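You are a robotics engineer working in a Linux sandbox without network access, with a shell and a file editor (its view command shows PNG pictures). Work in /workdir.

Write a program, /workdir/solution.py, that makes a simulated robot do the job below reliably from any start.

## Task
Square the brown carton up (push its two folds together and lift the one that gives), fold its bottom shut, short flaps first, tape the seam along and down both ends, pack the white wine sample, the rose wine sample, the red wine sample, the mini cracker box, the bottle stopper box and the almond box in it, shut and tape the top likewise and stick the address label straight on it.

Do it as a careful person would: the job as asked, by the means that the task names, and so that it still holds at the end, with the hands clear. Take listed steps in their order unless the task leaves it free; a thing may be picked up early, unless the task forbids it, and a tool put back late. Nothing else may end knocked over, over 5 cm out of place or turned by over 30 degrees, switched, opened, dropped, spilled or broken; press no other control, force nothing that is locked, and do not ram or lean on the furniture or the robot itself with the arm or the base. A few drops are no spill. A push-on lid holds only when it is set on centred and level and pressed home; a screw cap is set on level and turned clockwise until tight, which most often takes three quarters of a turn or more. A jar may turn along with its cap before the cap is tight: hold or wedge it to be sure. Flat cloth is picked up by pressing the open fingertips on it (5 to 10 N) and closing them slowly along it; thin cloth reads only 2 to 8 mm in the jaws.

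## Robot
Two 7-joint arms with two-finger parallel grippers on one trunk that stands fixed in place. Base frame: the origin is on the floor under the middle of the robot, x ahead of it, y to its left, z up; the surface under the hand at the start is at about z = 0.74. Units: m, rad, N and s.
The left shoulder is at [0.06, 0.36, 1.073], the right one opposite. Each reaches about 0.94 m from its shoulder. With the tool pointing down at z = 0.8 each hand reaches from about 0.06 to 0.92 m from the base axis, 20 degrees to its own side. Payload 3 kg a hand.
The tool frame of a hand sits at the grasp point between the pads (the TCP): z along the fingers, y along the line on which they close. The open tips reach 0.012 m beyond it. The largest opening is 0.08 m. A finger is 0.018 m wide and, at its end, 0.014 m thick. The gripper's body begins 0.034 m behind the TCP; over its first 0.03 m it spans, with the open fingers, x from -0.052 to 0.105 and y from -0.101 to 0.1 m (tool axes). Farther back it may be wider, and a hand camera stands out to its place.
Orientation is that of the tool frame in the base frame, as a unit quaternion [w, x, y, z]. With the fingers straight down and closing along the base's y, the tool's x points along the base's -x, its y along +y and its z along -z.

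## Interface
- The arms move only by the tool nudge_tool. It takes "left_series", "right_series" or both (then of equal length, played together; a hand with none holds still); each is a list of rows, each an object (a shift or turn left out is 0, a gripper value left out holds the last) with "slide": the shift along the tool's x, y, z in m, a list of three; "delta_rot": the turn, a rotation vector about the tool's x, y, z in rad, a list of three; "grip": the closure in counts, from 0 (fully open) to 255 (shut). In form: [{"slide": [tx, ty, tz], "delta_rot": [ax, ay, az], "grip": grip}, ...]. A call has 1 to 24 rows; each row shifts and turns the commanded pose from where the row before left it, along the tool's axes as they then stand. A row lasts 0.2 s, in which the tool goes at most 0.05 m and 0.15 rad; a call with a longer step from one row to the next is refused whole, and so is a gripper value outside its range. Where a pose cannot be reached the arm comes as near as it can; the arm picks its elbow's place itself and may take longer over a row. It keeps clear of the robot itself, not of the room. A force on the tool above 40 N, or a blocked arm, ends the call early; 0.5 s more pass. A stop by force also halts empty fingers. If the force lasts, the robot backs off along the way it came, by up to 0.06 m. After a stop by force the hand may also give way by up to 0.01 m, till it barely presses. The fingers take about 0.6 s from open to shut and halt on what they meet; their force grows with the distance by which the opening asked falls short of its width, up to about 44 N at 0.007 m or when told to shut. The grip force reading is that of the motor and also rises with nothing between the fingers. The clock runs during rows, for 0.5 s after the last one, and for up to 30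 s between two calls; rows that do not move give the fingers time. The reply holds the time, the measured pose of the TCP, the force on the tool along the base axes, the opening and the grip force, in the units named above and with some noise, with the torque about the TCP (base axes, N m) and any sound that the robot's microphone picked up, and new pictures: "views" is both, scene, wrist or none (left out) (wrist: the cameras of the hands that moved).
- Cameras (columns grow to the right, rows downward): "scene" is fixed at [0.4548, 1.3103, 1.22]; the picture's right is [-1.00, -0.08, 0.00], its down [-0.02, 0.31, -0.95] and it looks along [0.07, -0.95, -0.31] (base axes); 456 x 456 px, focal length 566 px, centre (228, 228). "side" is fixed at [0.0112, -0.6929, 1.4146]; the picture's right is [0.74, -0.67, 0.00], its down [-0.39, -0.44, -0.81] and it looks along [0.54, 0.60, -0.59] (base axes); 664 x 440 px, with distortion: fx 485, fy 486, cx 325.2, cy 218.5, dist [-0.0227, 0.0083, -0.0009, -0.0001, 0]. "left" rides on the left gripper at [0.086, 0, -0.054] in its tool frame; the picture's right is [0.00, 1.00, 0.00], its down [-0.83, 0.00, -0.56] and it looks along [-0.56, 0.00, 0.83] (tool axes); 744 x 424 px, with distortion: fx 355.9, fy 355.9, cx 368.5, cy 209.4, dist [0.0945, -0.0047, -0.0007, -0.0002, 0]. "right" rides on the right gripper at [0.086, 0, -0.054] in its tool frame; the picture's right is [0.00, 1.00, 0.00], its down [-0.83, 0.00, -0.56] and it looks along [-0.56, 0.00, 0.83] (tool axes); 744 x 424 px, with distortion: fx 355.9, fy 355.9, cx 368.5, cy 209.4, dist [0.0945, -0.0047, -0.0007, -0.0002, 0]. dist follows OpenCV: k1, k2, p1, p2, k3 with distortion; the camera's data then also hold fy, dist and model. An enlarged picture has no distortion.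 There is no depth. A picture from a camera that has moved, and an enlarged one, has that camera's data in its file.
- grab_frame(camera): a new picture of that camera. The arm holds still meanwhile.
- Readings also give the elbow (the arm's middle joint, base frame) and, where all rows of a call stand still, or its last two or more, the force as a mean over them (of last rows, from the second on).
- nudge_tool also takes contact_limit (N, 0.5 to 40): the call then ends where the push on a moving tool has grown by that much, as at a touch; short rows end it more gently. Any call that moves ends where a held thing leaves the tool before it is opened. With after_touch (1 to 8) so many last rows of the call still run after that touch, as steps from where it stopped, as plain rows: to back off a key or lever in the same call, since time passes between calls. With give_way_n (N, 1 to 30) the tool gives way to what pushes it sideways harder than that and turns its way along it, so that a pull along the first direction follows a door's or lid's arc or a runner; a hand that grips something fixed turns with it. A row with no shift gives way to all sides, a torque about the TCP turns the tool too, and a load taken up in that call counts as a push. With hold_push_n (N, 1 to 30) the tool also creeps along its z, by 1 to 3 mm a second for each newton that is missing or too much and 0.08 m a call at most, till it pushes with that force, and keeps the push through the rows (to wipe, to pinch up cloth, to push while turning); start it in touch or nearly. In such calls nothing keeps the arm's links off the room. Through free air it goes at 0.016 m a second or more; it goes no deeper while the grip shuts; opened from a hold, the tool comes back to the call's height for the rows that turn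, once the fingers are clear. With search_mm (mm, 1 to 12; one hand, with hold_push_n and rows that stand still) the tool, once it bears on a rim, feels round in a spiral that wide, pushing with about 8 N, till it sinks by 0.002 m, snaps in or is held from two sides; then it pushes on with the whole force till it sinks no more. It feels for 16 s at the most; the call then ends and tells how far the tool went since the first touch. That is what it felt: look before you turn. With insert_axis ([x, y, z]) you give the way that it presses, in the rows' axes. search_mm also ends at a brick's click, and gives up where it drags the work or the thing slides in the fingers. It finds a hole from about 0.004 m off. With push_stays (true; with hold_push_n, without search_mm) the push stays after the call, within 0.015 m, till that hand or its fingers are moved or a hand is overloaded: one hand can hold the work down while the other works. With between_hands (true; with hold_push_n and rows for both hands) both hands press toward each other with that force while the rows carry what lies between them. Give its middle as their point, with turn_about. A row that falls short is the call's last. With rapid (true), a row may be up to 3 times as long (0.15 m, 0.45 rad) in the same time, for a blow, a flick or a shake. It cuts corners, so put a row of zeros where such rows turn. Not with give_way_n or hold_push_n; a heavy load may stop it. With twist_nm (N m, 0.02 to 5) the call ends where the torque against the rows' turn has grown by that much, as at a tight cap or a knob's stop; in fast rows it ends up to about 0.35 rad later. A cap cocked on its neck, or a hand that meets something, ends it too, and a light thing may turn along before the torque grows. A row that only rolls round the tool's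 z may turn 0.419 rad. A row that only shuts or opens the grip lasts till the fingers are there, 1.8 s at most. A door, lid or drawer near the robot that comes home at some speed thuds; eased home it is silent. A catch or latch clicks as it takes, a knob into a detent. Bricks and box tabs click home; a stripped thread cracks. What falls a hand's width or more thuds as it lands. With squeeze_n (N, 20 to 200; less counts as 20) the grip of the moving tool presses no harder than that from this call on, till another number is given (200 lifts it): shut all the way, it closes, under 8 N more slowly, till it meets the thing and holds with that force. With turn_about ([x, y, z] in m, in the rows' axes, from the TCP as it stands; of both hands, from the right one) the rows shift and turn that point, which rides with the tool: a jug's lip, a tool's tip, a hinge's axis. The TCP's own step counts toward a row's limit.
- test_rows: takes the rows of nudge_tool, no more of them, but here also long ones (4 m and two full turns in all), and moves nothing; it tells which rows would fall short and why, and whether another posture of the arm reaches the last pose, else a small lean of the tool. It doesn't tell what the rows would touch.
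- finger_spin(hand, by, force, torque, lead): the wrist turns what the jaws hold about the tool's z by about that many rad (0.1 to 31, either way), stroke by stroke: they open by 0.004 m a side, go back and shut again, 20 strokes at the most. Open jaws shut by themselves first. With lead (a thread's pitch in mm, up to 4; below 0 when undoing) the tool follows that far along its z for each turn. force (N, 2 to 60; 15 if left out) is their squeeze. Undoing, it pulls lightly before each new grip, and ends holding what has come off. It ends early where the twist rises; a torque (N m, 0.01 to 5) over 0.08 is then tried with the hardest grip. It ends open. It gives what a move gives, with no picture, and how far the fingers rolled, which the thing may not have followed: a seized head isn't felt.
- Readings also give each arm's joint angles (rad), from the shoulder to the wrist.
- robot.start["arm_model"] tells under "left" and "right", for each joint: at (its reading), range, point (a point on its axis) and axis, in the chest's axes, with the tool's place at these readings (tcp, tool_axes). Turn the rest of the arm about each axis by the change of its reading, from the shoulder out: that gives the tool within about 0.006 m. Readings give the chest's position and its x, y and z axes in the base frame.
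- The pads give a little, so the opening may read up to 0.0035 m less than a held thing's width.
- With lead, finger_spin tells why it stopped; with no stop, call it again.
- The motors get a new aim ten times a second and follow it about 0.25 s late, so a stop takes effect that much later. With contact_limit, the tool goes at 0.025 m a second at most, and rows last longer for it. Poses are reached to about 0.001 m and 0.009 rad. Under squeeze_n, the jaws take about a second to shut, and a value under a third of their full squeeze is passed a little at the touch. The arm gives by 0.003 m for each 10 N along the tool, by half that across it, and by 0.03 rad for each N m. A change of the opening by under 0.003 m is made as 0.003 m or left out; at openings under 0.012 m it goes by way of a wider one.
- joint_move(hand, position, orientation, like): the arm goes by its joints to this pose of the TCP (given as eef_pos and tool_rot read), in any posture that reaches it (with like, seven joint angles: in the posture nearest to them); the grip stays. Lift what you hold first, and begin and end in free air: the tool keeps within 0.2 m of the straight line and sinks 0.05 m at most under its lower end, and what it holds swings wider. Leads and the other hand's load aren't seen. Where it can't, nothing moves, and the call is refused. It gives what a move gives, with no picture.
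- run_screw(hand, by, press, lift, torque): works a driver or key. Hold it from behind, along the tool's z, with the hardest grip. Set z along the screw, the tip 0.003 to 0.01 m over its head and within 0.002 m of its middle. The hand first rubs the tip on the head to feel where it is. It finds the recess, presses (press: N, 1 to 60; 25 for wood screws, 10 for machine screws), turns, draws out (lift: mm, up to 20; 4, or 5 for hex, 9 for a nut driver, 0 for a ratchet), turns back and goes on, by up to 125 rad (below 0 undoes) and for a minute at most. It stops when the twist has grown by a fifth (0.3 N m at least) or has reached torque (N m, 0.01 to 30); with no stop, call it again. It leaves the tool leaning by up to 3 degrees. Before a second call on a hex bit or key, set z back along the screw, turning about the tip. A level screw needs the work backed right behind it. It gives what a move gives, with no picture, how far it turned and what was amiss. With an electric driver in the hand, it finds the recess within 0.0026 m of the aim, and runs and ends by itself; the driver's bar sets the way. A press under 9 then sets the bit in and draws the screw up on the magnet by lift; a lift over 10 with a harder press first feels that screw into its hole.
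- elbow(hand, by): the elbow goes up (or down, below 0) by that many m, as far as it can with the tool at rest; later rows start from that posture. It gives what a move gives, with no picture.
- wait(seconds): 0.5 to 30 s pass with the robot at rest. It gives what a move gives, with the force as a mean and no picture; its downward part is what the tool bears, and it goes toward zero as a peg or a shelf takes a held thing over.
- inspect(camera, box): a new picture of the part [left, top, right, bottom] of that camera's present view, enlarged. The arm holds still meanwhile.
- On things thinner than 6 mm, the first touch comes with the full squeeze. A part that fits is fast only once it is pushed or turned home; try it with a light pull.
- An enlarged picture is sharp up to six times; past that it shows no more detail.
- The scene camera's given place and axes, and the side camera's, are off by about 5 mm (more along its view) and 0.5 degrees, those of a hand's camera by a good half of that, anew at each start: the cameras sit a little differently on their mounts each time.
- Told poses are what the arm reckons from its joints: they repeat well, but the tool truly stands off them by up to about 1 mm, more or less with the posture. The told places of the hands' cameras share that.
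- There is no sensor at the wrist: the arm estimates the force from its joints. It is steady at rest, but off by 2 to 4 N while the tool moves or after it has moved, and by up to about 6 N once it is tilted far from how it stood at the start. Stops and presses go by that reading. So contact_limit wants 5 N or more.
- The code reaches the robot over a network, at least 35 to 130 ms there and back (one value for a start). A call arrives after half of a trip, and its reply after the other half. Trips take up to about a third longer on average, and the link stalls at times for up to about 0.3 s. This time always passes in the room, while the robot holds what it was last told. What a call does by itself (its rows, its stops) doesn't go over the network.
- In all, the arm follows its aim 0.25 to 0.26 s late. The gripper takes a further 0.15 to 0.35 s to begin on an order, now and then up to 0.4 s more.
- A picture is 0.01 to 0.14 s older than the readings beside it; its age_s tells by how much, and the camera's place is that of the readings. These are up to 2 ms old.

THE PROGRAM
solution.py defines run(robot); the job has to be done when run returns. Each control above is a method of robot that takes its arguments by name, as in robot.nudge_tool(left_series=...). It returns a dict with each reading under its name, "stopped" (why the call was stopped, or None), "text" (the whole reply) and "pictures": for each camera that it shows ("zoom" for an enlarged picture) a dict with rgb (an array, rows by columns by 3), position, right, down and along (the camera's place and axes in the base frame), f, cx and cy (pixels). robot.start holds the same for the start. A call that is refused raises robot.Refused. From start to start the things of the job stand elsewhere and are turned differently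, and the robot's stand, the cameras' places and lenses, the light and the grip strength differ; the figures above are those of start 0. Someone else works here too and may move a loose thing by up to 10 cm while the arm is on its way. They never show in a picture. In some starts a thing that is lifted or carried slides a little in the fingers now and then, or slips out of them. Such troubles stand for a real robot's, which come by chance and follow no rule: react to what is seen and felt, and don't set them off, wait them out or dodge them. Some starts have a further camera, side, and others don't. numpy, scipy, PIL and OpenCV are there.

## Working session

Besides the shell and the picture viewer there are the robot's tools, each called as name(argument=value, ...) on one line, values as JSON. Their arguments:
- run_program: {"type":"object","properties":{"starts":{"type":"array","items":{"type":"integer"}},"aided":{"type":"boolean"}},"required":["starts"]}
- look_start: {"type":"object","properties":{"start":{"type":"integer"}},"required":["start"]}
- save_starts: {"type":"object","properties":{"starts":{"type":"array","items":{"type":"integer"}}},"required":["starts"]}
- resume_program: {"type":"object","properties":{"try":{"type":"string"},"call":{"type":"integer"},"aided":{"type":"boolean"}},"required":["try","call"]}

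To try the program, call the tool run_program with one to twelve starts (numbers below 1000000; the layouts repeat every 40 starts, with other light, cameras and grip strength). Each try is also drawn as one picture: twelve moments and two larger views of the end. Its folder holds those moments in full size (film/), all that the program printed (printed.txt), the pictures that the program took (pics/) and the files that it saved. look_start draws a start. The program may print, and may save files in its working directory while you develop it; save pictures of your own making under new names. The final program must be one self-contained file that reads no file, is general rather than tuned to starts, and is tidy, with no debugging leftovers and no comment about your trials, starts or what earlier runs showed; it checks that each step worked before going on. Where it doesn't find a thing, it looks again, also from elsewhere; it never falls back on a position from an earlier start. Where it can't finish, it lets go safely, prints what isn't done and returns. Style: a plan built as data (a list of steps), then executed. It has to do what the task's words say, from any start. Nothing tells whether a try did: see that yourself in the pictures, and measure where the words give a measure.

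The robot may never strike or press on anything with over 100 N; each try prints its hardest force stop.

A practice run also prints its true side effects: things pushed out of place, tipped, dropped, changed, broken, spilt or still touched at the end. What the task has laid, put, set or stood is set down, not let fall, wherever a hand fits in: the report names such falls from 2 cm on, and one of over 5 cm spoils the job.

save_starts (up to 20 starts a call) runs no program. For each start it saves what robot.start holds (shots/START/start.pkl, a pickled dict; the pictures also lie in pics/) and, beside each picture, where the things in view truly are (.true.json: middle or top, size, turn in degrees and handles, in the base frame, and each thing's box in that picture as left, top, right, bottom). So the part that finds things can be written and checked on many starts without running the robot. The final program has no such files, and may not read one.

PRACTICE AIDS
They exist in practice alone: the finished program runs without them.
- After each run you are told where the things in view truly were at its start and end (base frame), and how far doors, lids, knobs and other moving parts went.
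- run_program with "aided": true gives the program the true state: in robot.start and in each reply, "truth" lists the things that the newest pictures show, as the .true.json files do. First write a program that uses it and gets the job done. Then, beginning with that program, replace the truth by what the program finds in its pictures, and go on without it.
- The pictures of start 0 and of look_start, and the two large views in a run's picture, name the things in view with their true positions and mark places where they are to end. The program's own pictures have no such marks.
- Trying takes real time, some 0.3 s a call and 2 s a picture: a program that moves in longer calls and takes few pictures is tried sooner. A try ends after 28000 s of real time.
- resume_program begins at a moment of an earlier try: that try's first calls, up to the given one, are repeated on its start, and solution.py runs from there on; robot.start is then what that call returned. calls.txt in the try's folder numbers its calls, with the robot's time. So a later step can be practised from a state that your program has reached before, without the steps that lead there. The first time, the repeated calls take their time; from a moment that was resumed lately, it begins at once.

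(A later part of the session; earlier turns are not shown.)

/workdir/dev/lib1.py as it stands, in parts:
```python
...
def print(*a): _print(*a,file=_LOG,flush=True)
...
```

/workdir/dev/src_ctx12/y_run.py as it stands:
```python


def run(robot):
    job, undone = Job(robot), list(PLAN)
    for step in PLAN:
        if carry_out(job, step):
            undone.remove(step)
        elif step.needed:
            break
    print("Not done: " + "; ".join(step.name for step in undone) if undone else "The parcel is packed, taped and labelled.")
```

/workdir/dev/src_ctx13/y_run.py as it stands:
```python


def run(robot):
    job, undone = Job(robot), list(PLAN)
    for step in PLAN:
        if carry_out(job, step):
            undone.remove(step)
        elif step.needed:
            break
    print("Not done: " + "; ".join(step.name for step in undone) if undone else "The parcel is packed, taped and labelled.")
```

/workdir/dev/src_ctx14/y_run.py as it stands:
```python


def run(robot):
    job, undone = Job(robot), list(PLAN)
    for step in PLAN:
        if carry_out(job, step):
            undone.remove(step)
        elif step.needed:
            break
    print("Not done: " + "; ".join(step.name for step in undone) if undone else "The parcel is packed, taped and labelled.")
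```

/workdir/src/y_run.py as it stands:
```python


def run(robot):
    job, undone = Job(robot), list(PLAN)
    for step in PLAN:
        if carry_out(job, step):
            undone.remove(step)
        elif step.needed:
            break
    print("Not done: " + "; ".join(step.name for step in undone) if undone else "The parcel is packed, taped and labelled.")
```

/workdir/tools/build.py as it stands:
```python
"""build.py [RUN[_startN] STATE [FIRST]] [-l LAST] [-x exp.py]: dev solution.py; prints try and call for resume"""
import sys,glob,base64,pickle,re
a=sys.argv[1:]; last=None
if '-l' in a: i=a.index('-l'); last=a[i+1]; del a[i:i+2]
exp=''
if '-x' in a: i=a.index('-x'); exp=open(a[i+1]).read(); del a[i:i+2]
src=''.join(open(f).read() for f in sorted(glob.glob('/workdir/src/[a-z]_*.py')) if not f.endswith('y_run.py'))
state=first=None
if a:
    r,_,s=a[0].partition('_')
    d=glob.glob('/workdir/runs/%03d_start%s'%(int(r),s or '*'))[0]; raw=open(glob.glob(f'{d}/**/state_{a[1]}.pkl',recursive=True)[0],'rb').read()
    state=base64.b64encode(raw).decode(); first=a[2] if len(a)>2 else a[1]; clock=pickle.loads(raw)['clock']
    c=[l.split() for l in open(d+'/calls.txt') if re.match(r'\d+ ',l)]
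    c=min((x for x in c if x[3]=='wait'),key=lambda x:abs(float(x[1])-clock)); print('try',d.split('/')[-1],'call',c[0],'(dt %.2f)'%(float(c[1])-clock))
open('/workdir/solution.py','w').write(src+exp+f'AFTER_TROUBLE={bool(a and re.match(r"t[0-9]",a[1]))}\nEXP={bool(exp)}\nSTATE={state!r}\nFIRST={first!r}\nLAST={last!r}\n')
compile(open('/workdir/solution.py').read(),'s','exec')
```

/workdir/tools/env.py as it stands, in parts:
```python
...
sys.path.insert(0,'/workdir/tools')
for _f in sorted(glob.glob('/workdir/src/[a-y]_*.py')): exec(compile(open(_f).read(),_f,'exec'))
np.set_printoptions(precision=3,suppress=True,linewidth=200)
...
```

```bash
cd /workdir && cat src/g_carry.py src/i_flaps.py src/k_pack.py
```

```text
# ---------------------------------------------------------------- taking things and setting them down

@dataclass(frozen=True)
class Hold:
    """How a hand takes a thing across its width: at which end the camera is, how far off its grip, how tilted."""
    hand: str
    end: int
    offset: float
    pitch: float = 0
    roll: float = 0
    margin: float = 0.011

    def pose(self, place):
        rotation = turn(place.across, self.pitch) @ turn(place.along, self.roll) @ aimed(-UP, self.end * place.along)
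        deeper = 0.01 * max(abs(sin(self.pitch)), abs(sin(self.roll)))
        return place.outer(place.shape.grip - (self.end * self.offset, 0, deeper)), rotation

    @property
    def level(self):
        """The hold as it is once the pads have rolled the thing square to themselves."""
        return replace(self, roll=0)

    def opening(self, place):
        return place.shape.width + 2 * self.margin

    def way(self, place):
        """Four poses that lead from free air down to the thing."""
        pose = self.pose(place)
        return [*rising(self.hand, pose, FREE)[::-1], moved(pose, 0.05 * UP), pose]

    def twist(self, pose):
        """How far the wrist is wound from the middle of its range."""
        return wrap(bearing(pose[1][:, 0]) - bearing(pose[0] - SHOULDER[self.hand]) - 135 * SIDE[self.hand])

    def onward(self, place, goal):
        """The poses that take the thing on to a goal, if there is one, turning the way round that the wrist can."""
        def wound(pose):
            return bearing(pose[0] - SHOULDER[self.hand]) + self.twist(pose)

        if goal is None:
            return []
        first = moved(self.pose(place), 0.045 * UP)
        if goal[1][2, 2] > -0.3:
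            ahead = turn(UP, np.clip(wrap(place.yaw), -25, 25) - place.yaw) @ first[1]
            return self.onward(place, (first[0], ahead)) + [goal]
        yaw = wound(goal) - wound(first)
        unwound = goal[0], turn(UP, -yaw) @ goal[1]
        return [(p, turn(UP, share * yaw) @ rotation) for share in np.linspace(0, 1, 4)
                for p, rotation in [between(first, unwound, share)]]

    def suits(self, rig, place, others, goal=None):
        pose, balls = self.pose(place), hand_balls(self.opening(place), *self.way(place))
        return (abs(self.twist(pose)) < 150 and stretch(self.hand, wrist(pose)) > 0.335
                and (balls[:, 2] - balls[:, 3]).min() > TABLE + 0.003 and room(balls, [place]) > 0
                and room(balls, others) > (0.001 if place.shape in SHAPES[GUN] else 0.003)
                and rig.comfort(self.hand, self.way(place) + self.onward(place, goal)) > 0.1)


GUN_HOLD = Hold(RIGHT, -1, 0, margin=0.014)
PACKING_HOLDS = [Hold(LEFT, end, 0.005, margin=margin) for margin in (0.011, 0.007) for end in (-1, 1)]
MOVING_HOLDS = sorted((Hold(hand, end, offset, pitch, roll, margin) for hand in HANDS for end in (-1, 1)
                       for offset in (0, 0.018, -0.018) for pitch in (0, 15, -15, 30, -30, 45, -45)
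                       for roll in (0, 15, -15, 27, -27) for margin in (0.011, 0.007)),
                      key=lambda hold: abs(hold.pitch) + 2 * abs(hold.roll) + 600 * abs(hold.offset) - 5000 * hold.margin
                      + 200 * (hold.hand == RIGHT))
PLAIN_HOLDS = [Hold(hand, end, 0) for hand in (RIGHT, LEFT) for end in (1, -1)]
GUN_HOLDS = [GUN_HOLD, *sorted((hold for hold in MOVING_HOLDS if not hold.offset), key=lambda hold: hold.hand == LEFT)]


def first_hold(job, name, holds, goal=None):
    place, others = job.eyes.places[name], job.eyes.others(name)
    return next((hold for hold in holds if not (name == FRAIL and hold.roll) and hold.suits(job.rig, place, others, goal)), None)


def approach(job, hold, place, goal):
    """Brings an open hand over a thing, in a posture from which it can carry the thing to a goal."""
    rig, way = job.rig, hold.way(place)
    if np.linalg.norm(rig.aim[OTHER[hold.hand]][0] - way[0][0]) < 0.4:
        rig.rest(OTHER[hold.hand])
    rig.rise(hold.hand, FREE)
    rig.grip({hold.hand: hold.opening(place)})
    rig.swing(hold.hand, *way, *hold.onward(place, goal), beside=place_balls(job.box)[:, :3])
    rig.move(hold.hand, way[1])


def grip_lightly(rig, hand, width):
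    """Closes the jaws till they just bear on a frail thing. Their last stroke is the shortest that they can make."""
    for deeper in (0, 0.001):
        rig.grip({hand: width + 0.007}, squeeze=200)
        for gap in (0.0019, 0.0007, 0, -0.0006):
            if rig.width(hand) > width + 0.0005 - deeper / 2:
                rig.grip({hand: width + gap - deeper})
        if rig.squeeze(hand) > 1.4:
            return


def take(job, name, holds, goal):
    """Grips a thing with the first of some holds that suits, and tells which; None if it turns out that none does."""
    rig, eyes, shape = job.rig, job.eyes, job.eyes.places[name].shape
    for _ in range(5):
        seen, hold = eyes.places[name], first_hold(job, name, holds, goal)
        if not hold or (name == GUN and seen.shape is not shape):
            return None
        hand = hold.hand
        log('   ', name, *vars(hold).values())  # dev
        approach(job, hold, seen, goal)
        view = eyes.view(hand)
        rig.move(hand, hold.way(seen)[2])
        place = eyes.locate(name, view, eyes.view(hand))
        place.yaw = seen.yaw + wrap(place.yaw - seen.yaw, place.shape.yaws.stop)
        if place.shape is not seen.shape or np.linalg.norm(place.middle - seen.middle) > 0.01 or abs(place.yaw - seen.yaw) > 10:
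            continue
        if rig.aim[hand][0][2] > FREE:
            approach(job, hold, place, goal)
        *_, near, grasp = hold.way(place)
        rig.move(hand, near, moved(grasp, 0.03 * UP), pace=0.01)
        if rig.move(hand, grasp, pace=0.004, touch=8):
            continue
        if name == FRAIL:
            grip_lightly(rig, hand, place.shape.width)
        else:
            rig.grip({hand: 0}, squeeze=200 if shape is FLAT_GUN else 20)
        if name == FRAIL: log('    frail', rig.width(hand), rig.reading[hand + "_gripper_force"])  # dev
        if rig.holds(hand) and abs(rig.width(hand) - place.shape.width) < 0.008:
            job.held = name, hold
            return hold
        rig.grip({hand: hold.opening(place)})
    raise Trouble(f"the {name} was not caught")


def low_way(job, poses):
    """A way for the hand that holds something, lifted just clear of all things, so that its load cannot fall far."""
    name, hold = job.held
    place, others = job.eyes.places[name], job.eyes.others(name)
    p, rotation = hold.pose(place)
    load = np.vstack([HAND_BALLS, finger_balls(place.shape.width), carried(place_balls(place), (-p @ rotation, rotation.T))])
    way, lifts = poses[:1] + in_steps(poses, 0.02, 0.12), []
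    for pose in way:
        balls = carried(load, pose)
        least = max(0, TABLE + 0.045 - (balls[:, 2] - balls[:, 3]).min())
        lifts.append(next(lift for lift in least + np.arange(0, 1, 0.01) if room(balls + (0, 0, lift, 0), others) > 0.012))
    steps = np.abs(np.arange(len(way)) - np.arange(len(way))[:, None])
    return [moved(pose, lift * UP) for pose, lift in zip(way, (lifts - 0.05 * np.maximum(0, steps - 1)).max(1))]


def carry(job, *poses):
    """Takes what a hand holds through some poses, or over them where things are in the way."""
    hand = job.held[1].hand
    job.rig.move(hand, *low_way(job, [job.rig.aim[hand], *poses]), gently=True, pace=0.028)


def put_at(job, place):
    """Carries what a hand holds to a place, lowers it till it is felt to stand, and looks how it has come to lie."""
    rig, name, hold = job.rig, job.held[0], job.held[1].level
    *above, _, pose = hold.way(place)
    carry(job, *hold.onward(place, rig.aim[hold.hand])[::-1])
    rig.move(hold.hand, moved(pose, 0.02 * UP), gently=True)
    rig.move(hold.hand, moved(pose, -0.003 * UP * (name != FRAIL)), pace=0.002, touch=6)
    rig.grip({hold.hand: hold.opening(place)})
    job.eyes.places[name], job.held = place, None
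    rig.move(hold.hand, *above[::-1])
    job.eyes.locate(name, job.eyes.view(hold.hand))


def dragging_ways(job, name):
    """Ways for a hand's fingertips down onto a thing and on toward free room, the best first, each with its hand."""
    place, others = job.eyes.places[name], job.eyes.others(name)
    top, underside = place.outer(place.shape.top + TIP * UP), place.shape.underside
    haven = vec(0.55, job.gun_home.middle[1] if name == GUN else 0.45, TABLE)
    directions = [heading(place.yaw + angle) for angle in range(0, 360, 45)]
    shifts = [0.1 * way for way in directions[2::4]] if underside else [r * way for r in (0.1, 0.05) for way in directions]
    hands = sorted(HANDS, key=lambda hand: SIDE[hand] * (job.box.middle - top)[1])

    def merit(shift):
        stops = [replace(place, middle=place.middle + share * shift) for share in (0.3, 0.6, 0.9)]
        gaps = [room(place_balls(stop), others) for stop in stops]
        handy = place.shape.width and not underside and any(hold.suits(job.rig, stops[-1], others) for hold in PLAIN_HOLDS)
        tried = sum(math.dist(top + shift, point) < 0.025 for point in job.dragged)
        return (gaps[-1] + 3 * np.minimum(gaps, 0).sum() - 0.6 * math.dist(top + shift, haven) + 0.08 * handy - 0.04 * tried
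                + 0.4 * underside * shift @ place.across)

    for shift in sorted(shifts, key=merit, reverse=True)[:5]:
        for hand, lean, toward, camera in product(hands, (0, 20, 35, 45), directions, directions):
            first = top, leaning(toward, lean, camera)
            if (lean or toward is directions[0]) and 0.335 < stretch(hand, wrist(first)) < 0.82:
                poses = [*rising(hand, first, FREE)[::-1], moved(first, 0.09 * UP), first, moved(first, shift)]
                if (covered(poses[-1][0], job.eyes.places["table"], -0.05) and room(carried(HAND_BALLS, first), [place]) > 0
                        and room(hand_balls(0, *in_steps(poses, 0.04, 1)), others) > -0.008 and job.rig.comfort(hand, poses) > 0.1):
                    yield hand, poses


def drag_thing(job, name):
    """Draws a thing that no hand can take toward free room. Tells whether there was a way to try that."""
    rig = job.rig
    for hand, poses in dragging_ways(job, name):
        _, over, near, first, last = poses
        log('    drag', name, hand, first[0], last[0], first[1][:, 2])  # dev
        job.dragged += first[0], last[0]
        rig.rest(OTHER[hand])
        rig.rise(hand, FREE)
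        rig.grip({hand: 0})
        rig.swing(hand, *poses)
        rig.move(hand, over, near, pace=0.02)
        if rig.move(hand, (at_height(first[0], TABLE + 0.022), first[1]), pace=0.002, touch=6):
            rig.shift(hand, last[0] - first[0], pace=0.005, hold_push_n=-7 * first[1][2, 2])
        rig.shift(hand, -0.03 * first[1][:, 2])
        job.eyes.locate(name)
        return True
    return False


# ---------------------------------------------------------------- folding the flaps
# The box's length points away from the robot, its "across" to the robot's left.

STANDING, CREASED, SHUT = (0, 0, 0, 0), (75, 50, 75, 50), (90, 90, 90, 90)
FOLD_STATES = STANDING, (72, 0, 72, 0), (75, 50, 75, 0), (75, 0, 75, 50), CREASED, SHUT


def short_flap_pose(box, hand, angle):
    """An open hand whose inner finger has folded the short flap at its end to an angle."""
    end, camera = (1 if hand == far_hand(box) else -1), SIDE[far_hand(box)]
    lever = np.interp(angle, [0, 40], [0.06, 0.05])
    inward = lever * sin(angle) - 0.002 * cos(angle) - np.interp(angle, [80, 110], [0.054, 0.042])
    height = lever * cos(angle) + 0.002 * sin(angle) - 0.004 + TIP
    return box.at(end * (LENGTH / 2 - inward), -0.0265 * camera, height), aimed(-UP, camera * box.across)


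def edge_pose(box, hand, angle, press, lean=15):
    """An open hand with both fingertips on the edge of the long flap at its side, folded to an angle."""
    outward = SIDE[hand] * box.across
    rotation = leaning(outward, lean, outward)
    edge = box.at(0, SIDE[hand] * (WIDTH / 2 - FLAP * sin(angle)), FLAP * cos(angle) + 0.00175 * sin(angle) - press)
    return edge - TIP * rotation[:, 2], rotation


def folding_stage(box):
    return Stage([(hand, OPEN, [short_flap_pose(box, hand, angle) for angle in (-15, 40, 122)]) for hand in HANDS],
                 [place_balls(box)])


def fold_short_flaps(rig, box):
    """Folds both short flaps well past level and holds them there, so that they stay nearly shut."""
    far = far_hand(box)

    def sweep(first, last):
        rig.follow({hand: [short_flap_pose(box, hand, a) for a in span(first, last, 8)] for hand in HANDS},
                   pressing=True)

    for hand in (OTHER[far], far):
        ready = short_flap_pose(box, hand, -15)
        above = moved(ready, 0.05 * UP)
        aside = moved(above, 0.08 * UP + 0.15 * SIDE[hand] * box.across - 0.05 * box.along * (hand == far))
        rig.swing(hand, aside, above, ready, short_flap_pose(box, hand, 122))
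        rig.move(hand, above, ready)
    sweep(-15, 122)
    rig.wait(5)
    sweep(122, 50)
    rig.follow({hand: [(at_height(rig.aim[hand][0], box.middle[2] + 0.115), rig.aim[hand][1])] for hand in HANDS})


def crease_long_flap(job, hand, midway=None):
    """Folds a long flap flat, and holds it there so that it stays half shut."""
    rig, box = job.rig, job.box

    def pressed(angle):
        return edge_pose(box, hand, angle, 0.0045, np.interp(angle, [0, 35, 60], [15, 30, 15]) if midway else 15)

    rig.move(hand, edge_pose(box, hand, 0, -0.05), edge_pose(box, hand, 0, -0.012))
    rig.move(hand, pressed(0), pace=0.002, pressing=True)
    rig.move(hand, *map(pressed, span(0, 35, 4)), pressing=True)
    job.creased.add(hand)
    if midway:
        midway()
    rig.move(hand, *map(pressed, span(35, 86, 5)), pressing=True)
    rig.wait(4)
    rig.move(hand, *(edge_pose(box, hand, a, np.interp(a, [30, 86], [-0.005, 0.002])) for a in span(86, 30, 7)))
    rig.move(hand, moved(rig.aim[hand], 0.06 * UP + 0.1 * SIDE[hand] * box.across), watch_pose(hand, box))


def fold_three_flaps(job):
    """Short flaps first; one hand holds them down till the first long flap is over them."""
    rig, holder = job.rig, far_hand(job.box)
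    folder = OTHER[holder]
    fold_short_flaps(rig, job.box)
    rig.shift(folder, 0.3 * SIDE[folder] * job.box.across + 0.08 * UP)
    rig.swing(folder, watch_pose(folder, job.box), *(edge_pose(job.box, folder, angle, 0) for angle in (0, 88)))
    job.eyes.box([folder], (72, 0, 72, 0))
    box = job.box
    hold = box.at(0, 0.05 * SIDE[holder], TIP - 0.004), aimed(-UP, SIDE[holder] * box.across)

    def let_go():
        rig.shift(holder, 0.03 * UP, pace=0.01)
        rig.shift(holder, 0.085 * UP)
        rig.move(holder, watch_pose(holder, box))

    rig.move(holder, moved(hold, 0.11 * UP), moved(hold, 0.05 * UP))
    rig.move(holder, hold, pace=0.005, pressing=True)
    crease_long_flap(job, folder, midway=let_go)


def fold_flaps(job):
    rig, eyes = job.rig, job.eyes
    rig.grip({LEFT: OPEN, RIGHT: OPEN})
    for _ in range(4):
        eyes.box(HANDS, *FOLD_STATES)
        left_to_do = set(HANDS) - job.creased or eyes.upright_flaps()
        if not left_to_do:
            return
        if job.creased:
            crease_long_flap(job, min(left_to_do))
        else:
            centre_box(job)
            fold_three_flaps(job)
    raise Trouble("a long flap stands up again")


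# ---------------------------------------------------------------- shifting the box and turning it over

def wall_pose(hand, middle, across, roll, press):
    """An open hand with its fingertips on a long wall, at one side of a point in the box, rolled with the box."""
    outward = SIDE[hand] * across
    rotation = turn(across, roll) @ leaning(outward, 80, UP)
    return middle + outward * (WIDTH / 2 + 0.004 - press) - TIP * rotation[:, 2], rotation


def wall_poses(stops, press):
    return {hand: [wall_pose(hand, *stop, press) for stop in stops] for hand in HANDS}


def quarter_turns(box, spot):
    """Two quarter turns, each a list of (grip point, across, roll): onto the box's end, and on onto its bottom."""
    def stops(first, last, across, roll):
        return [(first, box.across, roll), (at_height(first, 0.99), box.across, roll),
                (at_height((first + last) / 2, 0.99), unit(box.across + across), roll + 45),
                (at_height(last, 0.99), across, roll + 90), (last, across, roll + 90)]

    level = TABLE + LENGTH / 2 + 0.062
    return (stops(box.at(-0.06, 0, -0.04), at_height(box.at(0.055), level), box.across, -30),
            stops(at_height(box.at(0.009), level), at_height(spot.at(0.06), UPRIGHT - 0.015), spot.across, -90))


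def turning_stage(box):
    first, second = quarter_turns(box, box)
    swept = carried(block_balls((-0.17, -0.09, -0.17), (0.17, 0.09, -0.15)), (box.middle, box.axes))
    return Stage([(hand, OPEN, way + wall_poses(second[-1:], -0.03)[hand])
                  for hand, way in wall_poses(first + second, 0).items()], [swept])


def come_to_walls(rig, stops):
    rig.grip({LEFT: OPEN, RIGHT: OPEN})
    for hand, way in wall_poses(stops, -0.03).items():
        rig.swing(hand, moved(way[0], (FREE - way[0][0][2]) * UP + 0.05 * SIDE[hand] * stops[0][1]), *way)


def leave_walls(rig, box):
    rig.follow({hand: [moved(rig.aim[hand], 0.04 * SIDE[hand] * box.across + 0.25 * UP)] for hand in HANDS})


def centre_box(job):
    """Slides the box back to its spot between both hands, if it has strayed."""
    rig, box, spot = job.rig, job.box, job.spot
    if math.dist(box.middle[:2], spot.middle[:2]) < 0.025 and abs(box.yaw - spot.yaw) < 7 and taping_slack(box) > 0:
        return
    folds = job.eyes.box(HANDS, *FOLD_STATES)
    stops = [(at_height(place.at(0.06), box.middle[2] - 0.012), place.across, 0) for place in (job.box, spot)]
    come_to_walls(rig, stops)
    rig.follow(wall_poses(stops[:1], -0.03))
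    rig.follow(wall_poses(stops, 0.003), pace=0.004, swing=0.03, pressing=True)
    rig.follow(wall_poses(stops[1:], -0.03), pace=0.006)
    leave_walls(rig, spot)
    job.eyes.places["carton"] = box_at(spot.middle, spot.yaw, box.middle[2])
    job.eyes.box(HANDS, folds)


def turn_over(job):
    rig = job.rig
    if job.box.middle[2] == BOTTOM_UP:
        first, second = quarter_turns(job.box, job.spot)
        come_to_walls(rig, second if job.on_end else first + second)
        for stops in (first, second)[job.on_end:]:
            middle, across, roll = stops[-1]
            rig.follow(wall_poses(stops[:1], -0.03))
            rig.follow(wall_poses(stops[:1], 0.004), pace=0.004, pressing=True)
            rig.follow(wall_poses(stops[1:-1] + [(middle + 0.012 * UP, across, roll)], 0.004),
                       pace=0.02, swing=0.1, gently=True, pressing=True)
            rig.follow(wall_poses([(middle - 0.002 * UP, across, roll)], 0.004), pace=0.002, pressing=True)
            job.on_end = not job.on_end
            rig.follow(wall_poses(stops[-1:], -0.03), pace=0.006)
        job.eyes.places["carton"] = box_at(job.spot.middle, job.spot.yaw, UPRIGHT)
        job.creased, job.rolled = set(), False
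        leave_walls(rig, job.spot)
    job.eyes.box(HANDS, STANDING)


# ---------------------------------------------------------------- packing

def inside_pose(box, along, z):
    """The left hand in the open box, which it fills from side to side; it leans to get nearer to an end."""
    lean = np.interp(along, [-0.0255, -0.013, 0.008, 0.0245], [-10, 0, 0, 10])
    return at_height(box.at(along, -0.0255), z), leaning(-box.along, lean, box.across)


def packing_goal(box):
    return inside_pose(box, 0, 0.82)


def shove(rig, box, item, z):
    """Clears a gap beside an item with the backs of the fingers, unless something lies in their way."""
    beside, (near, far) = -0.016 * np.sign(item.along), item.gap
    rig.grip({LEFT: 0})
    rig.move(LEFT, inside_pose(box, beside, z + 0.026), pace=0.02)
    if not rig.move(LEFT, inside_pose(box, beside, z + 0.008), inside_pose(box, (near + far) / 2, z), pace=0.003, touch=8):
        rig.grip({LEFT: far - near - 0.028})
        rig.grip({LEFT: far - near - 0.036})


def lower_item(rig, box, item):
    """Lowers the held item to its place in the box. Tells whether it has come to stand on something else."""
    rig.move(LEFT, inside_pose(box, 0, 0.88), gently=True, pace=0.02)
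    if not rig.move(LEFT, inside_pose(box, item.along, item.height + 0.015), pace=0.004, touch=8):
        rig.move(LEFT, inside_pose(box, item.along, item.height), pace=0.002, touch=6)
    return rig.aim[LEFT][0][2] > item.height + 0.012


def put_in(job, item):
    rig, eyes = job.rig, job.eyes
    eyes.box([RIGHT], STANDING)
    box, width = job.box, rig.width(LEFT)
    carry(job, *job.held[1].onward(eyes.places[item.name], packing_goal(box)))
    stacked = lower_item(rig, box, item)
    if stacked and item is ITEMS[-2]:  # the middle has to stay free for the last item
        item = replace(ITEMS[0], name=item.name)
        stacked = lower_item(rig, box, item)
    z = rig.aim[LEFT][0][2] if stacked else TABLE + 0.039
    rig.grip({LEFT: width + 0.012})
    job.held = None
    rig.shift(LEFT, 0.025 * UP, pace=0.01)
    if item.gap:
        shove(rig, box, item, z)
    rig.move(LEFT, inside_pose(box, 0, 0.88), inside_pose(box, 0, 1.04), pace=0.03)


def is_packed(job, item):
    over = inside_pose(job.box, 0, 1.04)
    if sum(apart(job.rig.aim[LEFT], over)) > 0.05:
        job.rig.swing(LEFT, over)
    return job.eyes.in_box(job.eyes.view(LEFT), item.name)


def pack(job, item):
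    centre_box(job)
    try:
        for _ in range(3):
            job.eyes.come_to_watch(job.box, RIGHT)
            fallen_in = covered(job.eyes.places[item.name].middle, job.box, -0.015)
            if fallen_in or take(job, item.name, PACKING_HOLDS, packing_goal(job.box)):
                break
            clear_items(job, busy_room(box_work(job)), [item.name])
        else:
            raise Trouble(f"the {item.name} cannot be got at")
    except Unseen as unseen:
        print(f"{unseen} on the table; looking into the box")
    if job.held:
        put_in(job, item)
    if not is_packed(job, item):
        raise Trouble(f"the {item.name} is not in the box")
    del job.eyes.places[item.name]
    packed(item)  # dev
```

```bash
cd /workdir && cat src/j_tape.py
```

```text
# ---------------------------------------------------------------- taping
# The right hand holds the gun upright from the side and draws it from the far end toward the robot.

WALL, START, DOWN, STEEP = CORNER + ROLLER_RADIUS, 0.038, 0.046, 78
NOSE = IN_HAND @ (ROLLER - GRIP)
LEAVING = (-WALL - 0.025, -DOWN, 38), (-WALL - 0.035, -0.035, 35, 0.15)
GUN_BALLS = np.array([(*IN_HAND @ (vec(x, y, 0.029) - GRIP), radius) for x, y, radius in
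                      ((0.036, 0.009, 0.058), (0.125, -0.036, 0.036), (-0.14, -0.018, 0.02))])
HANGING_BALLS = np.array([(0, 0, 0.17, 0.07), (0, 0, 0.26, 0.05)])


def roller_pose(box, along, up, lean, aside=0.0):
    """The hand's pose with the roller's middle at a place of the box, the handle leaning toward the robot."""
    rotation = aimed(box.across, UP * cos(lean) - box.along * sin(lean))
    return box.at(along, -aside, up) - rotation @ NOSE, rotation


def ready_pose(box):
    """The gun upright beside the box, its roller low over the table."""
    return roller_pose(box, 0, TABLE + 0.08 - box.middle[2], 20, 0.16)


def passing_pose(box, along, aside):
    """The gun upright at a place beside the box, its roller level with the walls."""
    return roller_pose(box, along, min(-0.035, TABLE + 0.1 - box.middle[2]), 0, aside)


def coming_way(box):
    """The gun's way, low over the table, from beside the box to behind its far end."""
    return [ready_pose(box), *(passing_pose(box, WALL + 0.025, aside) for aside in (0.15, 0.015))]


def taping_stage(box):
    stops = (WALL, -START, -5), (WALL, 0.002, -5), (0.03, 0.01, 8), (-CORNER, 0.01, 48), (-WALL, -DOWN, STEEP), *LEAVING
    way = coming_way(box) + [roller_pose(box, *stop) for stop in stops]
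    return Stage([(RIGHT, 0.022, way + way[:1])], [carried(GUN_BALLS, *way[1:])])


def taping_slack(box):
    """How far the right arm is from its full stretch behind the box, and the gun's butt from the left arm before it."""
    return min(0.785 - stretch(RIGHT, wrist(roller_pose(box, WALL + 0.018, -START, -5))), stretch(LEFT, box.at(-0.42)) - 0.135)


def gun_fits(job, gun, gap):
    """Whether the gun has room to lie at a place. Its handle may overhang the table."""
    body = gun.outer(grid((-0.04, 0.15), (-0.06, 0.06), 0))
    return covered(body, job.eyes.places["table"], -gap).all() and room(place_balls(gun), job.eyes.others(GUN)) > gap


def turning_way(gun, hold, flat):
    """Three ways: they lift an upturned gun till it hangs, spin it and take it along, and lay it on its underside."""
    def arc(foot, advance, angle):
        return foot + (1 - cos(angle)) * advance + (TABLE + 0.31 - foot[2]) * sin(angle) * UP

    p, rotation = hold.pose(gun)
    last = flat.outer(gun.shape.grip * (1, -1, 1)) + 0.003 * UP, aimed(-UP, -hold.end * flat.along)
    laying = [(arc(last[0], 0.2 * flat.along, a), turn(flat.across, -0.42 * a) @ last[1]) for a in range(90, -1, -10)]
    advance = np.clip((laying[0][0] - p) @ gun.along, 0.1, 0.2) * gun.along
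    lifting = [(arc(p, advance, a), rotation) for a in range(0, 91, 15)]
    tops = np.linspace(lifting[-1][0], laying[0][0], 4)
    return lifting, [(top, pose[1]) for top, pose in zip(tops, hold.onward(gun, last))], laying


def turning_ways(job, gun):
    """Holds, places and ways for turning an upturned gun over, the nearest places first."""
    others = job.eyes.others(GUN)
    holds = [hold for hold in PLAIN_HOLDS if hold.suits(job.rig, gun, others)]
    flats = [Place(gun.at(*p[:2]), gun.yaw + p[2], FLAT_GUN) for p in grid(*[np.linspace(-0.2, 0.2, 11)] * 2, range(0, 360, 30))]
    flats.sort(key=lambda flat: math.dist(flat.at(0.065), gun.at(0.065)) + 0.001 * abs(wrap(flat.yaw)))
    for flat, hold in product(flats, holds):
        if all(0.38 < stretch(hold.hand, flat.at(along)) < 0.76 for along in (-0.135, 0.065)) and gun_fits(job, flat, 0.01):
            lifting, hanging, laying = turning_way(gun, hold, flat)
            way = lifting + hanging + laying
            balls = np.vstack([hand_balls(0.05, *way), carried(HANGING_BALLS, *hanging[1:])])
            if abs(hold.twist(way[-1])) < 150 and room(balls, others) > 0.001 and job.rig.comfort(hold.hand, way) > 0.1:
                yield hold, flat, way


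def turn_gun(job):
    """Turns an upturned gun over by the handle's end, which pivots between the pads. Tells whether there was room."""
    rig = job.rig
    for hold, flat, way in turning_ways(job, job.eyes.places[GUN]):
        log('    NOTE turn', hold.hand, flat.middle[:2], '%.0f' % flat.yaw)  # dev
        if take(job, GUN, [hold], way[-1]):
            rig.move(hold.hand, *way[1:], pace=0.012, swing=0.1, pressing=True)
            job.eyes.places[GUN], job.held = flat, None
            rig.grip({hold.hand: OPEN})
            rig.shift(hold.hand, -0.06 * way[-1][1][:, 2], pace=0.005)
            job.eyes.locate(GUN)
        return True
    return False


def gun_suits(job, gun, *more):
    """Whether the right hand can take the gun from a place to the box, among the things on the table and some more."""
    return GUN_HOLD.suits(job.rig, gun, [*job.eyes.others(GUN), *more], ready_pose(job.spot))


def put_gun_away(job, coming):
    """Sees to it that the gun lies flat where it is easy to take, and out of the way of a coming stage."""
    busy = busy_room(coming(job))
    for _ in range(9):
        gun = job.eyes.places[GUN]
        if gun.shape is FLAT_GUN and room(busy, [gun]) > 0.002 and gun_suits(job, gun, job.spot):
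            return
        if not (gun.shape is FLAT_GUN and move_thing(job, GUN, busy) or gun.shape is UPTURNED_GUN and turn_gun(job)
                or drag_thing(job, GUN)):
            job.eyes.locate(GUN)
            break
    raise Trouble("the tape gun cannot be got at")


def press_flaps_shut(rig, box):
    shut = box.at(-0.02, 0, TIP - 0.004), aimed(-UP, -box.along)
    rig.grip({LEFT: OPEN})
    rig.swing(LEFT, moved(shut, 0.13 * UP + 0.12 * box.across), moved(shut, 0.1 * UP), shut)
    rig.move(LEFT, moved(shut, 0.1 * UP), moved(shut, 0.05 * UP))
    rig.move(LEFT, shut, pace=0.005, pressing=True)


def steady_box(rig, box):
    """Takes the left hand off the seam, and has it hold the box by its left flap."""
    rotation = leaning(box.across, 40, box.across)
    steady = box.at(-0.02, 0.055, 0.003) - TIP * rotation[:, 2], rotation
    rig.shift(LEFT, 0.04 * UP, pace=0.01)
    rig.shift(LEFT, 0.03 * UP + 0.05 * box.across - 0.03 * box.along)
    rig.move(LEFT, moved(steady, 0.04 * UP + 0.02 * box.across - 0.03 * box.along), moved(steady, 0.015 * UP))
    rig.move(LEFT, steady, pace=0.002, pressing=True)


def gun_shift(job):
    """How far the gun has slid and tipped in the hand, beyond what may be an error of the picture."""
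    seat = job.eyes.gun_seat()
    slid, tipped = seat - np.clip(seat, (-0.002, -1), (0.002, 1))
    job.held = GUN, replace(GUN_HOLD, offset=min(slid, 0))
    return slid, tipped


def straighten_gun(rig, box):
    """From behind the box, lays the gun's plate against the box's side, which turns it back between the pads."""
    (_, corner, behind), beside = coming_way(box), passing_pose(box, 0.075, 0.16)
    rig.move(RIGHT, corner, beside, pace=0.028)
    rig.move(RIGHT, passing_pose(box, 0.075, WIDTH / 2 + ROLLER[2] + 0.003), pace=0.004)
    rig.move(RIGHT, beside, corner, behind, pace=0.028)


def roller_lag(rig, width):
    """How far the roller is held off from its aim: the arm gives, and the handle prises the fingers wider apart."""
    now, sent = (p + rotation @ NOSE for p, rotation in (rig.pose(RIGHT), rig.aim[RIGHT]))
    return math.dist(now, sent) + 8 * max(0, rig.width(RIGHT) - width - 0.0003)


def roll_tape(job, slid, tipped):
    """Rolls the tape up the far end, along the seam and down the near end, and cuts it there."""
    rig, box, width = job.rig, replace(job.box), job.rig.width(RIGHT)
    give = np.interp(rig.squeeze(RIGHT), [24, 36], [0.003, 0])  # a weak grip yields, so the hand presses farther

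    def at(along, up, lean):
        p, rotation = roller_pose(box, along, up, lean)
        return p - slid * rotation[:, 0], rotation @ turn(ACROSS, -tipped)

    def round_corner(stops, outward, pace):
        """Eases off while the roller is caught, and takes the box to reach that much farther."""
        rig.move(RIGHT, *(at(*stop) for stop in stops), pace=pace, pressing=True)
        for _ in range(5):
            log('    lag %.1f' % (1000 * roller_lag(rig, width)))  # dev
            if roller_lag(rig, width) < 0.009:
                return
            box.middle = box.middle + outward
            rig.move(RIGHT, at(*stops[-1]), pressing=True)

    rig.move(RIGHT, *(at(WALL + gap, -START, -5) for gap in (0.018, 0.01, 0.004, 0, -0.004, -0.007 - give)),
             pace=0.028, pressing=True)
    round_corner([(WALL - 0.005 - 2 * give, 0.004 - START, -5), (WALL - 0.005 - 3 * give, -0.01, -5),
                  *((CORNER + 0.007 * cos(a) - 3 * give, 0.002 + 0.01 * sin(a), min(7, a / 5)) for a in range(0, 91, 15)),
                  (0.108, 0.011, 4)], 0.0015 * UP, 0.004)
    rig.move(RIGHT, at(0.095, 0.0105, 0), pace=0.004, pressing=True)
    box.middle = job.box.middle
    slid += at(0.095, 0.0135, 0)[0][2] - rig.pose(RIGHT)[0][2]  # the roller rests on the flaps, so the hand's height tells
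    log('    NOTE felt %.1f' % (1000 * slid))  # dev
    steady_box(rig, box)
    rig.move(RIGHT, *(at(s, 0.01, np.interp(s, [-CORNER, 0.03, 0.095], [48, 8, 0])) for s in span(0.095, -CORNER, 0.01)),
             pace=0.02, pressing=True)
    round_corner([*((-CORNER - 0.012 * sin(a), 0.002 + 0.009 * cos(a), 48 + a / 3) for a in span(0, 90, 15)),
                  (-WALL + 0.003, -0.005, STEEP)], -0.003 * box.along, 0.008)
    press = 0.005 + give
    rig.move(RIGHT, at(-WALL + press - 0.001, -0.004, STEEP), at(-WALL + press, 2 * give - DOWN, STEEP), pace=0.004, pressing=True)
    log('    NOTE wall %.0f w%.1f' % (1000 * roller_lag(rig, width), give / 0.003))  # dev
    job.rolled = True
    for first, last in ((STEEP, 37), (37, 31)):
        rig.move(RIGHT, *(at(-WALL + np.interp(a, [43, STEEP], [0.003 + 3 * give, press]), give - DOWN, a)
                          for a in span(first, last, 2)), pace=0.008, pressing=True)
        if "snap" in rig.reading["text"]:
            break
    rig.move(RIGHT, at(-WALL - 0.008, -DOWN, 37), *(roller_pose(box, *stop) for stop in LEAVING),
             *low_way(job, [roller_pose(box, *LEAVING[1]), ready_pose(job.box)])[::2], pace=0.028)


def fetch_gun(job):
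    """Brings the gun upright beside the box, while the left hand holds the flaps shut."""
    rig, ready = job.rig, ready_pose(job.box)
    if not take(job, GUN, [GUN_HOLD], ready):
        raise Trouble("the tape gun does not lie ready")
    press_flaps_shut(rig, job.box)
    carry(job, *GUN_HOLD.onward(job.eyes.places[GUN], ready))
    rig.call("elbow", hand=RIGHT, by=1.29 - rig.reading["right_elbow"][2])  # under a lower elbow the wrist flips


def use_gun(job):
    """Takes the gun round the box's far end and along the seam, unless it has slid in the hand, and back beside the box."""
    rig, way = job.rig, [job.rig.aim[RIGHT], *coming_way(job.box)[1:]]
    if gun_shift(job)[0] < -0.03:
        return
    rig.move(RIGHT, *way[1:], pace=0.028)
    slid, tipped = gun_shift(job)
    if tipped > 3:
        straighten_gun(rig, job.box)
        slid, tipped = gun_shift(job)
    if abs(slid) < 0.004 and abs(tipped) < 15:
        roll_tape(job, slid, tipped)
    else:
        rig.move(RIGHT, *(moved(pose, 0.02 * UP) for pose in way[::-1]), pace=0.028)
    gun_shift(job)


def is_taped(job):
    job.eyes.box(HANDS, CREASED, SHUT)
    return job.rolled and job.eyes.tape()


def tape_seam(job, coming):
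    """Tapes the box's upper seam, and lays the gun clear of a coming stage."""
    if is_taped(job):
        return
    put_gun_away(job, lambda job: taping_stage(job.box))
    centre_box(job)
    fetch_gun(job)
    use_gun(job)
    put_at(job, gun_parking(job, busy_room(coming(job))) or job.eyes.places[GUN])
    job.rig.shift(LEFT, 0.02 * UP + 0.01 * job.box.across, 0.12 * UP + 0.15 * job.box.across)
    job.rig.move(LEFT, watch_pose(LEFT, job.box))
    if not is_taped(job):
        raise Trouble("the tape has a gap" if job.rolled else "the tape gun has slid in the hand")
    tape_pictures(job.box)  # dev
```

```bash
cd /workdir && cat > tools/final.py <<'P'
"""final.py [OUT]: the final program, without the dev lines; reports unused names and long lines"""
import sys,glob,re,ast,builtins
out=sys.argv[1] if len(sys.argv)>1 else '/workdir/solution.py'
src=''.join(open(f).read() for f in sorted(glob.glob('/workdir/src/[a-y]_*.py')))
src=''.join(l for l in src.splitlines(True) if not l.rstrip().endswith('# dev'))
src=re.sub(r'\n+(# -{20})',r'\n\n\n\1',src); src=re.sub(r'\n{4,}','\n\n\n',src)
tree=ast.parse(src); open(out,'w').write(src)
words=re.findall(r'[A-Za-z_]\w*',re.sub(r'""".*?"""|#[^\n]*','',src,flags=re.S))
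defs=set(); loads=set()
for n in ast.walk(tree):
    if isinstance(n,(ast.FunctionDef,ast.ClassDef)): defs.add(n.name)
    elif isinstance(n,ast.Name): (loads if isinstance(n.ctx,ast.Load) else defs).add(n.id)
    elif isinstance(n,ast.arg): defs.add(n.arg)
    elif isinstance(n,ast.alias): defs.add(n.asname or n.name)
    elif isinstance(n,ast.ExceptHandler) and n.name: defs.add(n.name)
print('undefined',sorted(loads-defs-set(dir(builtins))))
print('unused',sorted(d for d in defs if words.count(d)<2 and d not in('run','_')))
for f in ast.walk(tree):
    if isinstance(f,ast.FunctionDef):
        st={n.id for n in ast.walk(f) if isinstance(n,ast.Name) and isinstance(n.ctx,ast.Store)}|{a.arg for a in f.args.args}
        ld={n.id for n in ast.walk(f) if isinstance(n,ast.Name) and isinstance(n.ctx,ast.Load)}
        if u:=st-ld-{'_','self'}: print('unused in',f.name,u)
L=src.split('\n'); print(len(L),'lines;',sum(len(l)>120 for l in L),'over 120; longest',max(map(len,L)))
P
python3 tools/final.py /tmp/final.py; python3 tools/build.py
```

```text
undefined []
unused ['force']
unused in peel_label {'above'}
unused in swung {'comfort'}
2345 lines; 51 over 120; longest 142
```

run_program(starts=[80,81,83,84,87,88,94,95,97,99,100,102], aided=true)

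```text
start 80: the program ran to its end; ended at 1223 s after 623 calls; force stops 0; side effects: none; picture: runs/102_start80/film.png
truly, at the start (base frame, m): brown carton middle [0.475, 0.147, 0.742], turned -84.0 degrees; white wine sample middle [0.634, 0.31, 0.758], turned -8.0 degrees; brown carton inside top [0.431, 0.142, 0.828], turned -84.0 degrees; rose wine sample middle [0.698, 0.016, 0.758], turned 163.0 degrees; red wine sample middle [0.795, 0.149, 0.758], turned -98.0 degrees; mini cracker box middle [0.629, 0.478, 0.757], turned -26.0 degrees; bottle stopper box middle [0.515, 0.422, 0.756], turned 83.0 degrees; almond box middle [0.8, 0.382, 0.755], turned 174.0 degrees; address label middle [0.429, -0.456, 0.815], turned -63.0 degrees; brown carton back bottom flap middle [0.399, -0.032, 0.752], turned to 0.0 degrees (shut 90.0, open 0.0); brown carton right bottom flap middle [0.406, -0.066, 0.745], turned to -0.0 degrees (shut 90.0, open 0.0); brown carton back wall middle [0.492, -0.023, 0.752], turned to 178.0 degrees (shut 90.0, open 0.0); brown carton right wall middle [0.495, -0.058, 0.745], turned to 2.0 degrees (shut 90.0, open 0.0); brown carton left wall middle [0.472, 0.181, 0.749], turned to 2.0 degrees (shut 90.0, open 0.0); brown carton back top flap middle [0.585, -0.013, 0.752], turned to 0.0 degrees (shut 90.0, open 0.0); brown carton left top flap middle [0.561, 0.19, 0.749], turned to 0.0 degrees (shut 90.0, open 0.0)
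truly, at the end (base frame, m): brown carton middle [0.525, 0.268, 0.792], turned 0.0 degrees; white wine sample middle [0.622, 0.162, 0.765], turned -90.0 degrees; brown carton inside top [0.525, 0.181, 0.748], turned 0.0 degrees; rose wine sample middle [0.429, 0.162, 0.765], turned -90.0 degrees; red wine sample middle [0.586, 0.163, 0.765], turned 91.0 degrees; mini cracker box middle [0.468, 0.161, 0.764], turned -90.0 degrees; bottle stopper box middle [0.53, 0.163, 0.759], turned -90.0 degrees; almond box middle [0.527, 0.163, 0.79], turned -90.0 degrees; address label middle [0.534, 0.14, 0.845], turned -88.0 degrees; label feeder middle [0.452, -0.445, 0.777], turned -63.0 degrees; brown carton front top flap middle [0.525, 0.225, 0.843], turned to 90.2 degrees (shut 90.0, open 0.0); brown carton left top flap middle [0.446, 0.182, 0.839], turned to 89.9 degrees (shut 90.0, open 0.0); brown carton left wall middle [0.403, 0.182, 0.792], turned to 89.8 degrees (shut 90.0, open 0.0); brown carton right top flap middle [0.604, 0.181, 0.839], turned to 89.9 degrees (shut 90.0, open 0.0); brown carton back top flap middle [0.525, 0.138, 0.843], turned to 90.2 degrees (shut 90.0, open 0.0)
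truly, parts that move: brown carton back bottom flap turns from 90 (shut) to 0 (open) degrees: 0 at the start, -2.9 to 90.2 on the way, 90 at the end; brown carton right bottom flap turns from 90 (shut) to 0 (open) degrees: -0 at the start, -0 to 118.1 on the way, 89.7 at the end; brown carton back wall turns from 90 (shut) to 0 (open) degrees: 178 at the start, 45.4 to 178 on the way, 90.2 at the end; brown carton right wall turns from 90 (shut) to 0 (open) degrees: 2 at the start, 2 to 134.6 on the way, 89.8 at the end; brown carton left wall turns from 90 (shut) to 0 (open) degrees: 2 at the start, 2 to 111.6 on the way, 89.8 at the end; brown carton back top flap turns from 90 (shut) to 0 (open) degrees: 0 at the start, -0.1 to 90.3 on the way, 90.2 at the end; brown carton left top flap turns from 90 (shut) to 0 (open) degrees: 0 at the start, -1.5 to 119.7 on the way, 89.9 at the end; brown carton right top flap turns from 90 (shut) to 0 (open) degrees: -0 at the start, -0 to 121 on the way, 89.9 at the end
pack the red wine sample: stopped in row 6 (left hand): the held thing left the tool; the commanded pose is now the measured one
tape the top: the tape gun has slid in the hand

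start 81: the program ran to its end; ended at 1226 s after 606 calls; force stops 0; side effects: none; picture: runs/102_start81/film.png
truly, at the start (base frame, m): brown carton middle [0.494, -0.044, 0.742], turned -94.0 degrees; white wine sample middle [0.416, 0.172, 0.758], turned 27.0 degrees; brown carton inside top [0.449, -0.041, 0.828], turned -94.0 degrees; rose wine sample middle [0.555, 0.137, 0.758], turned 42.0 degrees; red wine sample middle [0.727, 0.171, 0.758], turned 58.0 degrees; mini cracker box middle [0.575, 0.282, 0.757], turned -118.0 degrees; bottle stopper box middle [0.49, 0.395, 0.756], turned 162.0 degrees; almond box middle [0.68, 0.338, 0.755], turned 25.0 degrees; address label middle [0.578, -0.606, 0.815], turned -87.0 degrees; brown carton back top flap middle [0.577, -0.219, 0.752], turned to 0.0 degrees (shut 90.0, open 0.0); brown carton right top flap middle [0.571, -0.254, 0.745], turned to -0.0 degrees (shut 90.0, open 0.0); red tape gun middle [0.64, -0.373, 0.769], turned 20.0 degrees; brown carton back wall middle [0.483, -0.213, 0.752], turned to 178.0 degrees (shut 90.0, open 0.0); brown carton right wall middle [0.481, -0.249, 0.745], turned to 2.0 degrees (shut 90.0, open 0.0); brown carton front top flap middle [0.588, -0.05, 0.742], turned to 0.0 degrees (shut 90.0, open 0.0); brown carton left top flap middle [0.586, -0.014, 0.749], turned to 0.0 degrees (shut 90.0, open 0.0)
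truly, at the end (base frame, m): brown carton middle [0.547, 0.272, 0.792], turned 1.0 degrees; white wine sample middle [0.646, 0.167, 0.765], turned -89.0 degrees; brown carton inside top [0.548, 0.185, 0.748], turned 1.0 degrees; rose wine sample middle [0.449, 0.165, 0.765], turned -89.0 degrees; red wine sample middle [0.609, 0.166, 0.765], turned -89.0 degrees; mini cracker box middle [0.488, 0.166, 0.764], turned 91.0 degrees; bottle stopper box middle [0.55, 0.167, 0.759], turned 91.0 degrees; almond box middle [0.549, 0.167, 0.79], turned -90.0 degrees; address label middle [0.556, 0.144, 0.845], turned -87.0 degrees; brown carton front top flap middle [0.547, 0.229, 0.843], turned to 90.2 degrees (shut 90.0, open 0.0); brown carton left top flap middle [0.469, 0.185, 0.839], turned to 89.9 degrees (shut 90.0, open 0.0); label feeder middle [0.604, -0.605, 0.777], turned -87.0 degrees; brown carton left wall middle [0.426, 0.184, 0.792], turned to 89.8 degrees (shut 90.0, open 0.0)
truly, parts that move: brown carton back top flap turns from 90 (shut) to 0 (open) degrees: 0 at the start, -0.1 to 90.3 on the way, 90.2 at the end; brown carton right top flap turns from 90 (shut) to 0 (open) degrees: -0 at the start, -0 to 121.8 on the way, 89.9 at the end; brown carton back wall turns from 90 (shut) to 0 (open) degrees: 178 at the start, 45.5 to 178 on the way, 90.2 at the end; brown carton right wall turns from 90 (shut) to 0 (open) degrees: 2 at the start, 2 to 134.5 on the way, 89.8 at the end; brown carton front top flap turns from 90 (shut) to 0 (open) degrees: 0 at the start, -1.9 to 90.3 on the way, 90.2 at the end; brown carton left top flap turns from 90 (shut) to 0 (open) degrees: 0 at the start, -1.5 to 118.9 on the way, 89.9 at the end; brown carton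 back bottom flap turns from 90 (shut) to 0 (open) degrees: 0 at the start, -2.8 to 90.3 on the way, 90 at the end; brown carton right bottom flap turns from 90 (shut) to 0 (open) degrees: -0 at the start, -0 to 118.9 on the way, 89.7 at the end
pack the white wine sample: stopped in row 5 (left hand): the held thing left the tool; the commanded pose is now the measured one

start 83: the program ran to its end; ended at 1112 s after 574 calls; force stops 0; side effects: none; picture: runs/102_start83/film.png
truly, at the start (base frame, m): brown carton middle [0.574, 0.198, 0.742], turned -85.0 degrees; white wine sample middle [0.407, 0.44, 0.758], turned -103.0 degrees; brown carton inside top [0.529, 0.195, 0.828], turned -85.0 degrees; rose wine sample middle [0.773, 0.521, 0.758], turned 79.0 degrees; red wine sample middle [0.584, 0.409, 0.758], turned 122.0 degrees; mini cracker box middle [0.739, 0.39, 0.757], turned 109.0 degrees; bottle stopper box middle [0.624, 0.545, 0.756], turned -175.0 degrees; almond box middle [0.81, 0.28, 0.755], turned -96.0 degrees; address label middle [0.654, -0.342, 0.815], turned -85.0 degrees; brown carton back bottom flap middle [0.494, 0.021, 0.752], turned to 0.0 degrees (shut 90.0, open 0.0); brown carton right bottom flap middle [0.501, -0.013, 0.745], turned to -0.0 degrees (shut 90.0, open 0.0); brown carton back wall middle [0.588, 0.029, 0.752], turned to 178.0 degrees (shut 90.0, open 0.0); brown carton front bottom flap middle [0.48, 0.191, 0.742], turned to 0.0 degrees (shut 90.0, open 0.0); brown carton back top flap middle [0.681, 0.037, 0.752], turned to 0.0 degrees (shut 90.0, open 0.0); brown carton left bottom flap middle [0.481, 0.226, 0.749], turned to 0.0 degrees (shut 90.0, open 0.0); brown carton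 left wall middle [0.571, 0.233, 0.749], turned to 2.0 degrees (shut 90.0, open 0.0)
truly, at the end (base frame, m): brown carton middle [0.526, 0.29, 0.792], turned 0.0 degrees; white wine sample middle [0.624, 0.18, 0.765], turned 90.0 degrees; brown carton inside top [0.526, 0.203, 0.748], turned 0.0 degrees; rose wine sample middle [0.427, 0.18, 0.765], turned -90.0 degrees; red wine sample middle [0.588, 0.181, 0.765], turned 90.0 degrees; mini cracker box middle [0.466, 0.18, 0.764], turned 90.0 degrees; bottle stopper box middle [0.529, 0.183, 0.759], turned 90.0 degrees; almond box middle [0.527, 0.182, 0.79], turned 90.0 degrees; address label middle [0.535, 0.16, 0.845], turned -89.0 degrees; brown carton front top flap middle [0.526, 0.247, 0.843], turned to 90.2 degrees (shut 90.0, open 0.0); brown carton left top flap middle [0.448, 0.203, 0.839], turned to 89.9 degrees (shut 90.0, open 0.0); brown carton left wall middle [0.404, 0.203, 0.792], turned to 89.9 degrees (shut 90.0, open 0.0); brown carton back top flap middle [0.526, 0.16, 0.843], turned to 90.2 degrees (shut 90.0, open 0.0); brown carton right top flap middle [0.605, 0.203, 0.839], turned to 89.9 degrees (shut 90.0, open 0.0)
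truly, parts that move: brown carton back bottom flap turns from 90 (shut) to 0 (open) degrees: 0 at the start, -2.8 to 90.3 on the way, 90 at the end; brown carton right bottom flap turns from 90 (shut) to 0 (open) degrees: -0 at the start, -0 to 121 on the way, 89.7 at the end; brown carton back wall turns from 90 (shut) to 0 (open) degrees: 178 at the start, 45 to 178 on the way, 90.1 at the end; brown carton front bottom flap turns from 90 (shut) to 0 (open) degrees: 0 at the start, -1.4 to 90.3 on the way, 90 at the end; brown carton back top flap turns from 90 (shut) to 0 (open) degrees: 0 at the start, 0 to 90.3 on the way, 90.2 at the end; brown carton left bottom flap turns from 90 (shut) to 0 (open) degrees: 0 at the start, 0 to 120.3 on the way, 89.7 at the end; brown carton left wall turns from 90 (shut) to 0 (open) degrees: 2 at the start, 2 to 135 on the way, 89.9 at the end; brown carton left top flap turns from 90 (shut) to 0 (open) degrees: 0 at the start, -1.5 to 120.8 on the way, 89.9 at the end
tape the bottom: stopped in row 4 (right hand): the held thing left the tool; the commanded pose is now the measured one

start 84: the program ran to its end; ended at 1135 s after 582 calls; force stops 0; side effects: none; picture: runs/102_start84/film.png
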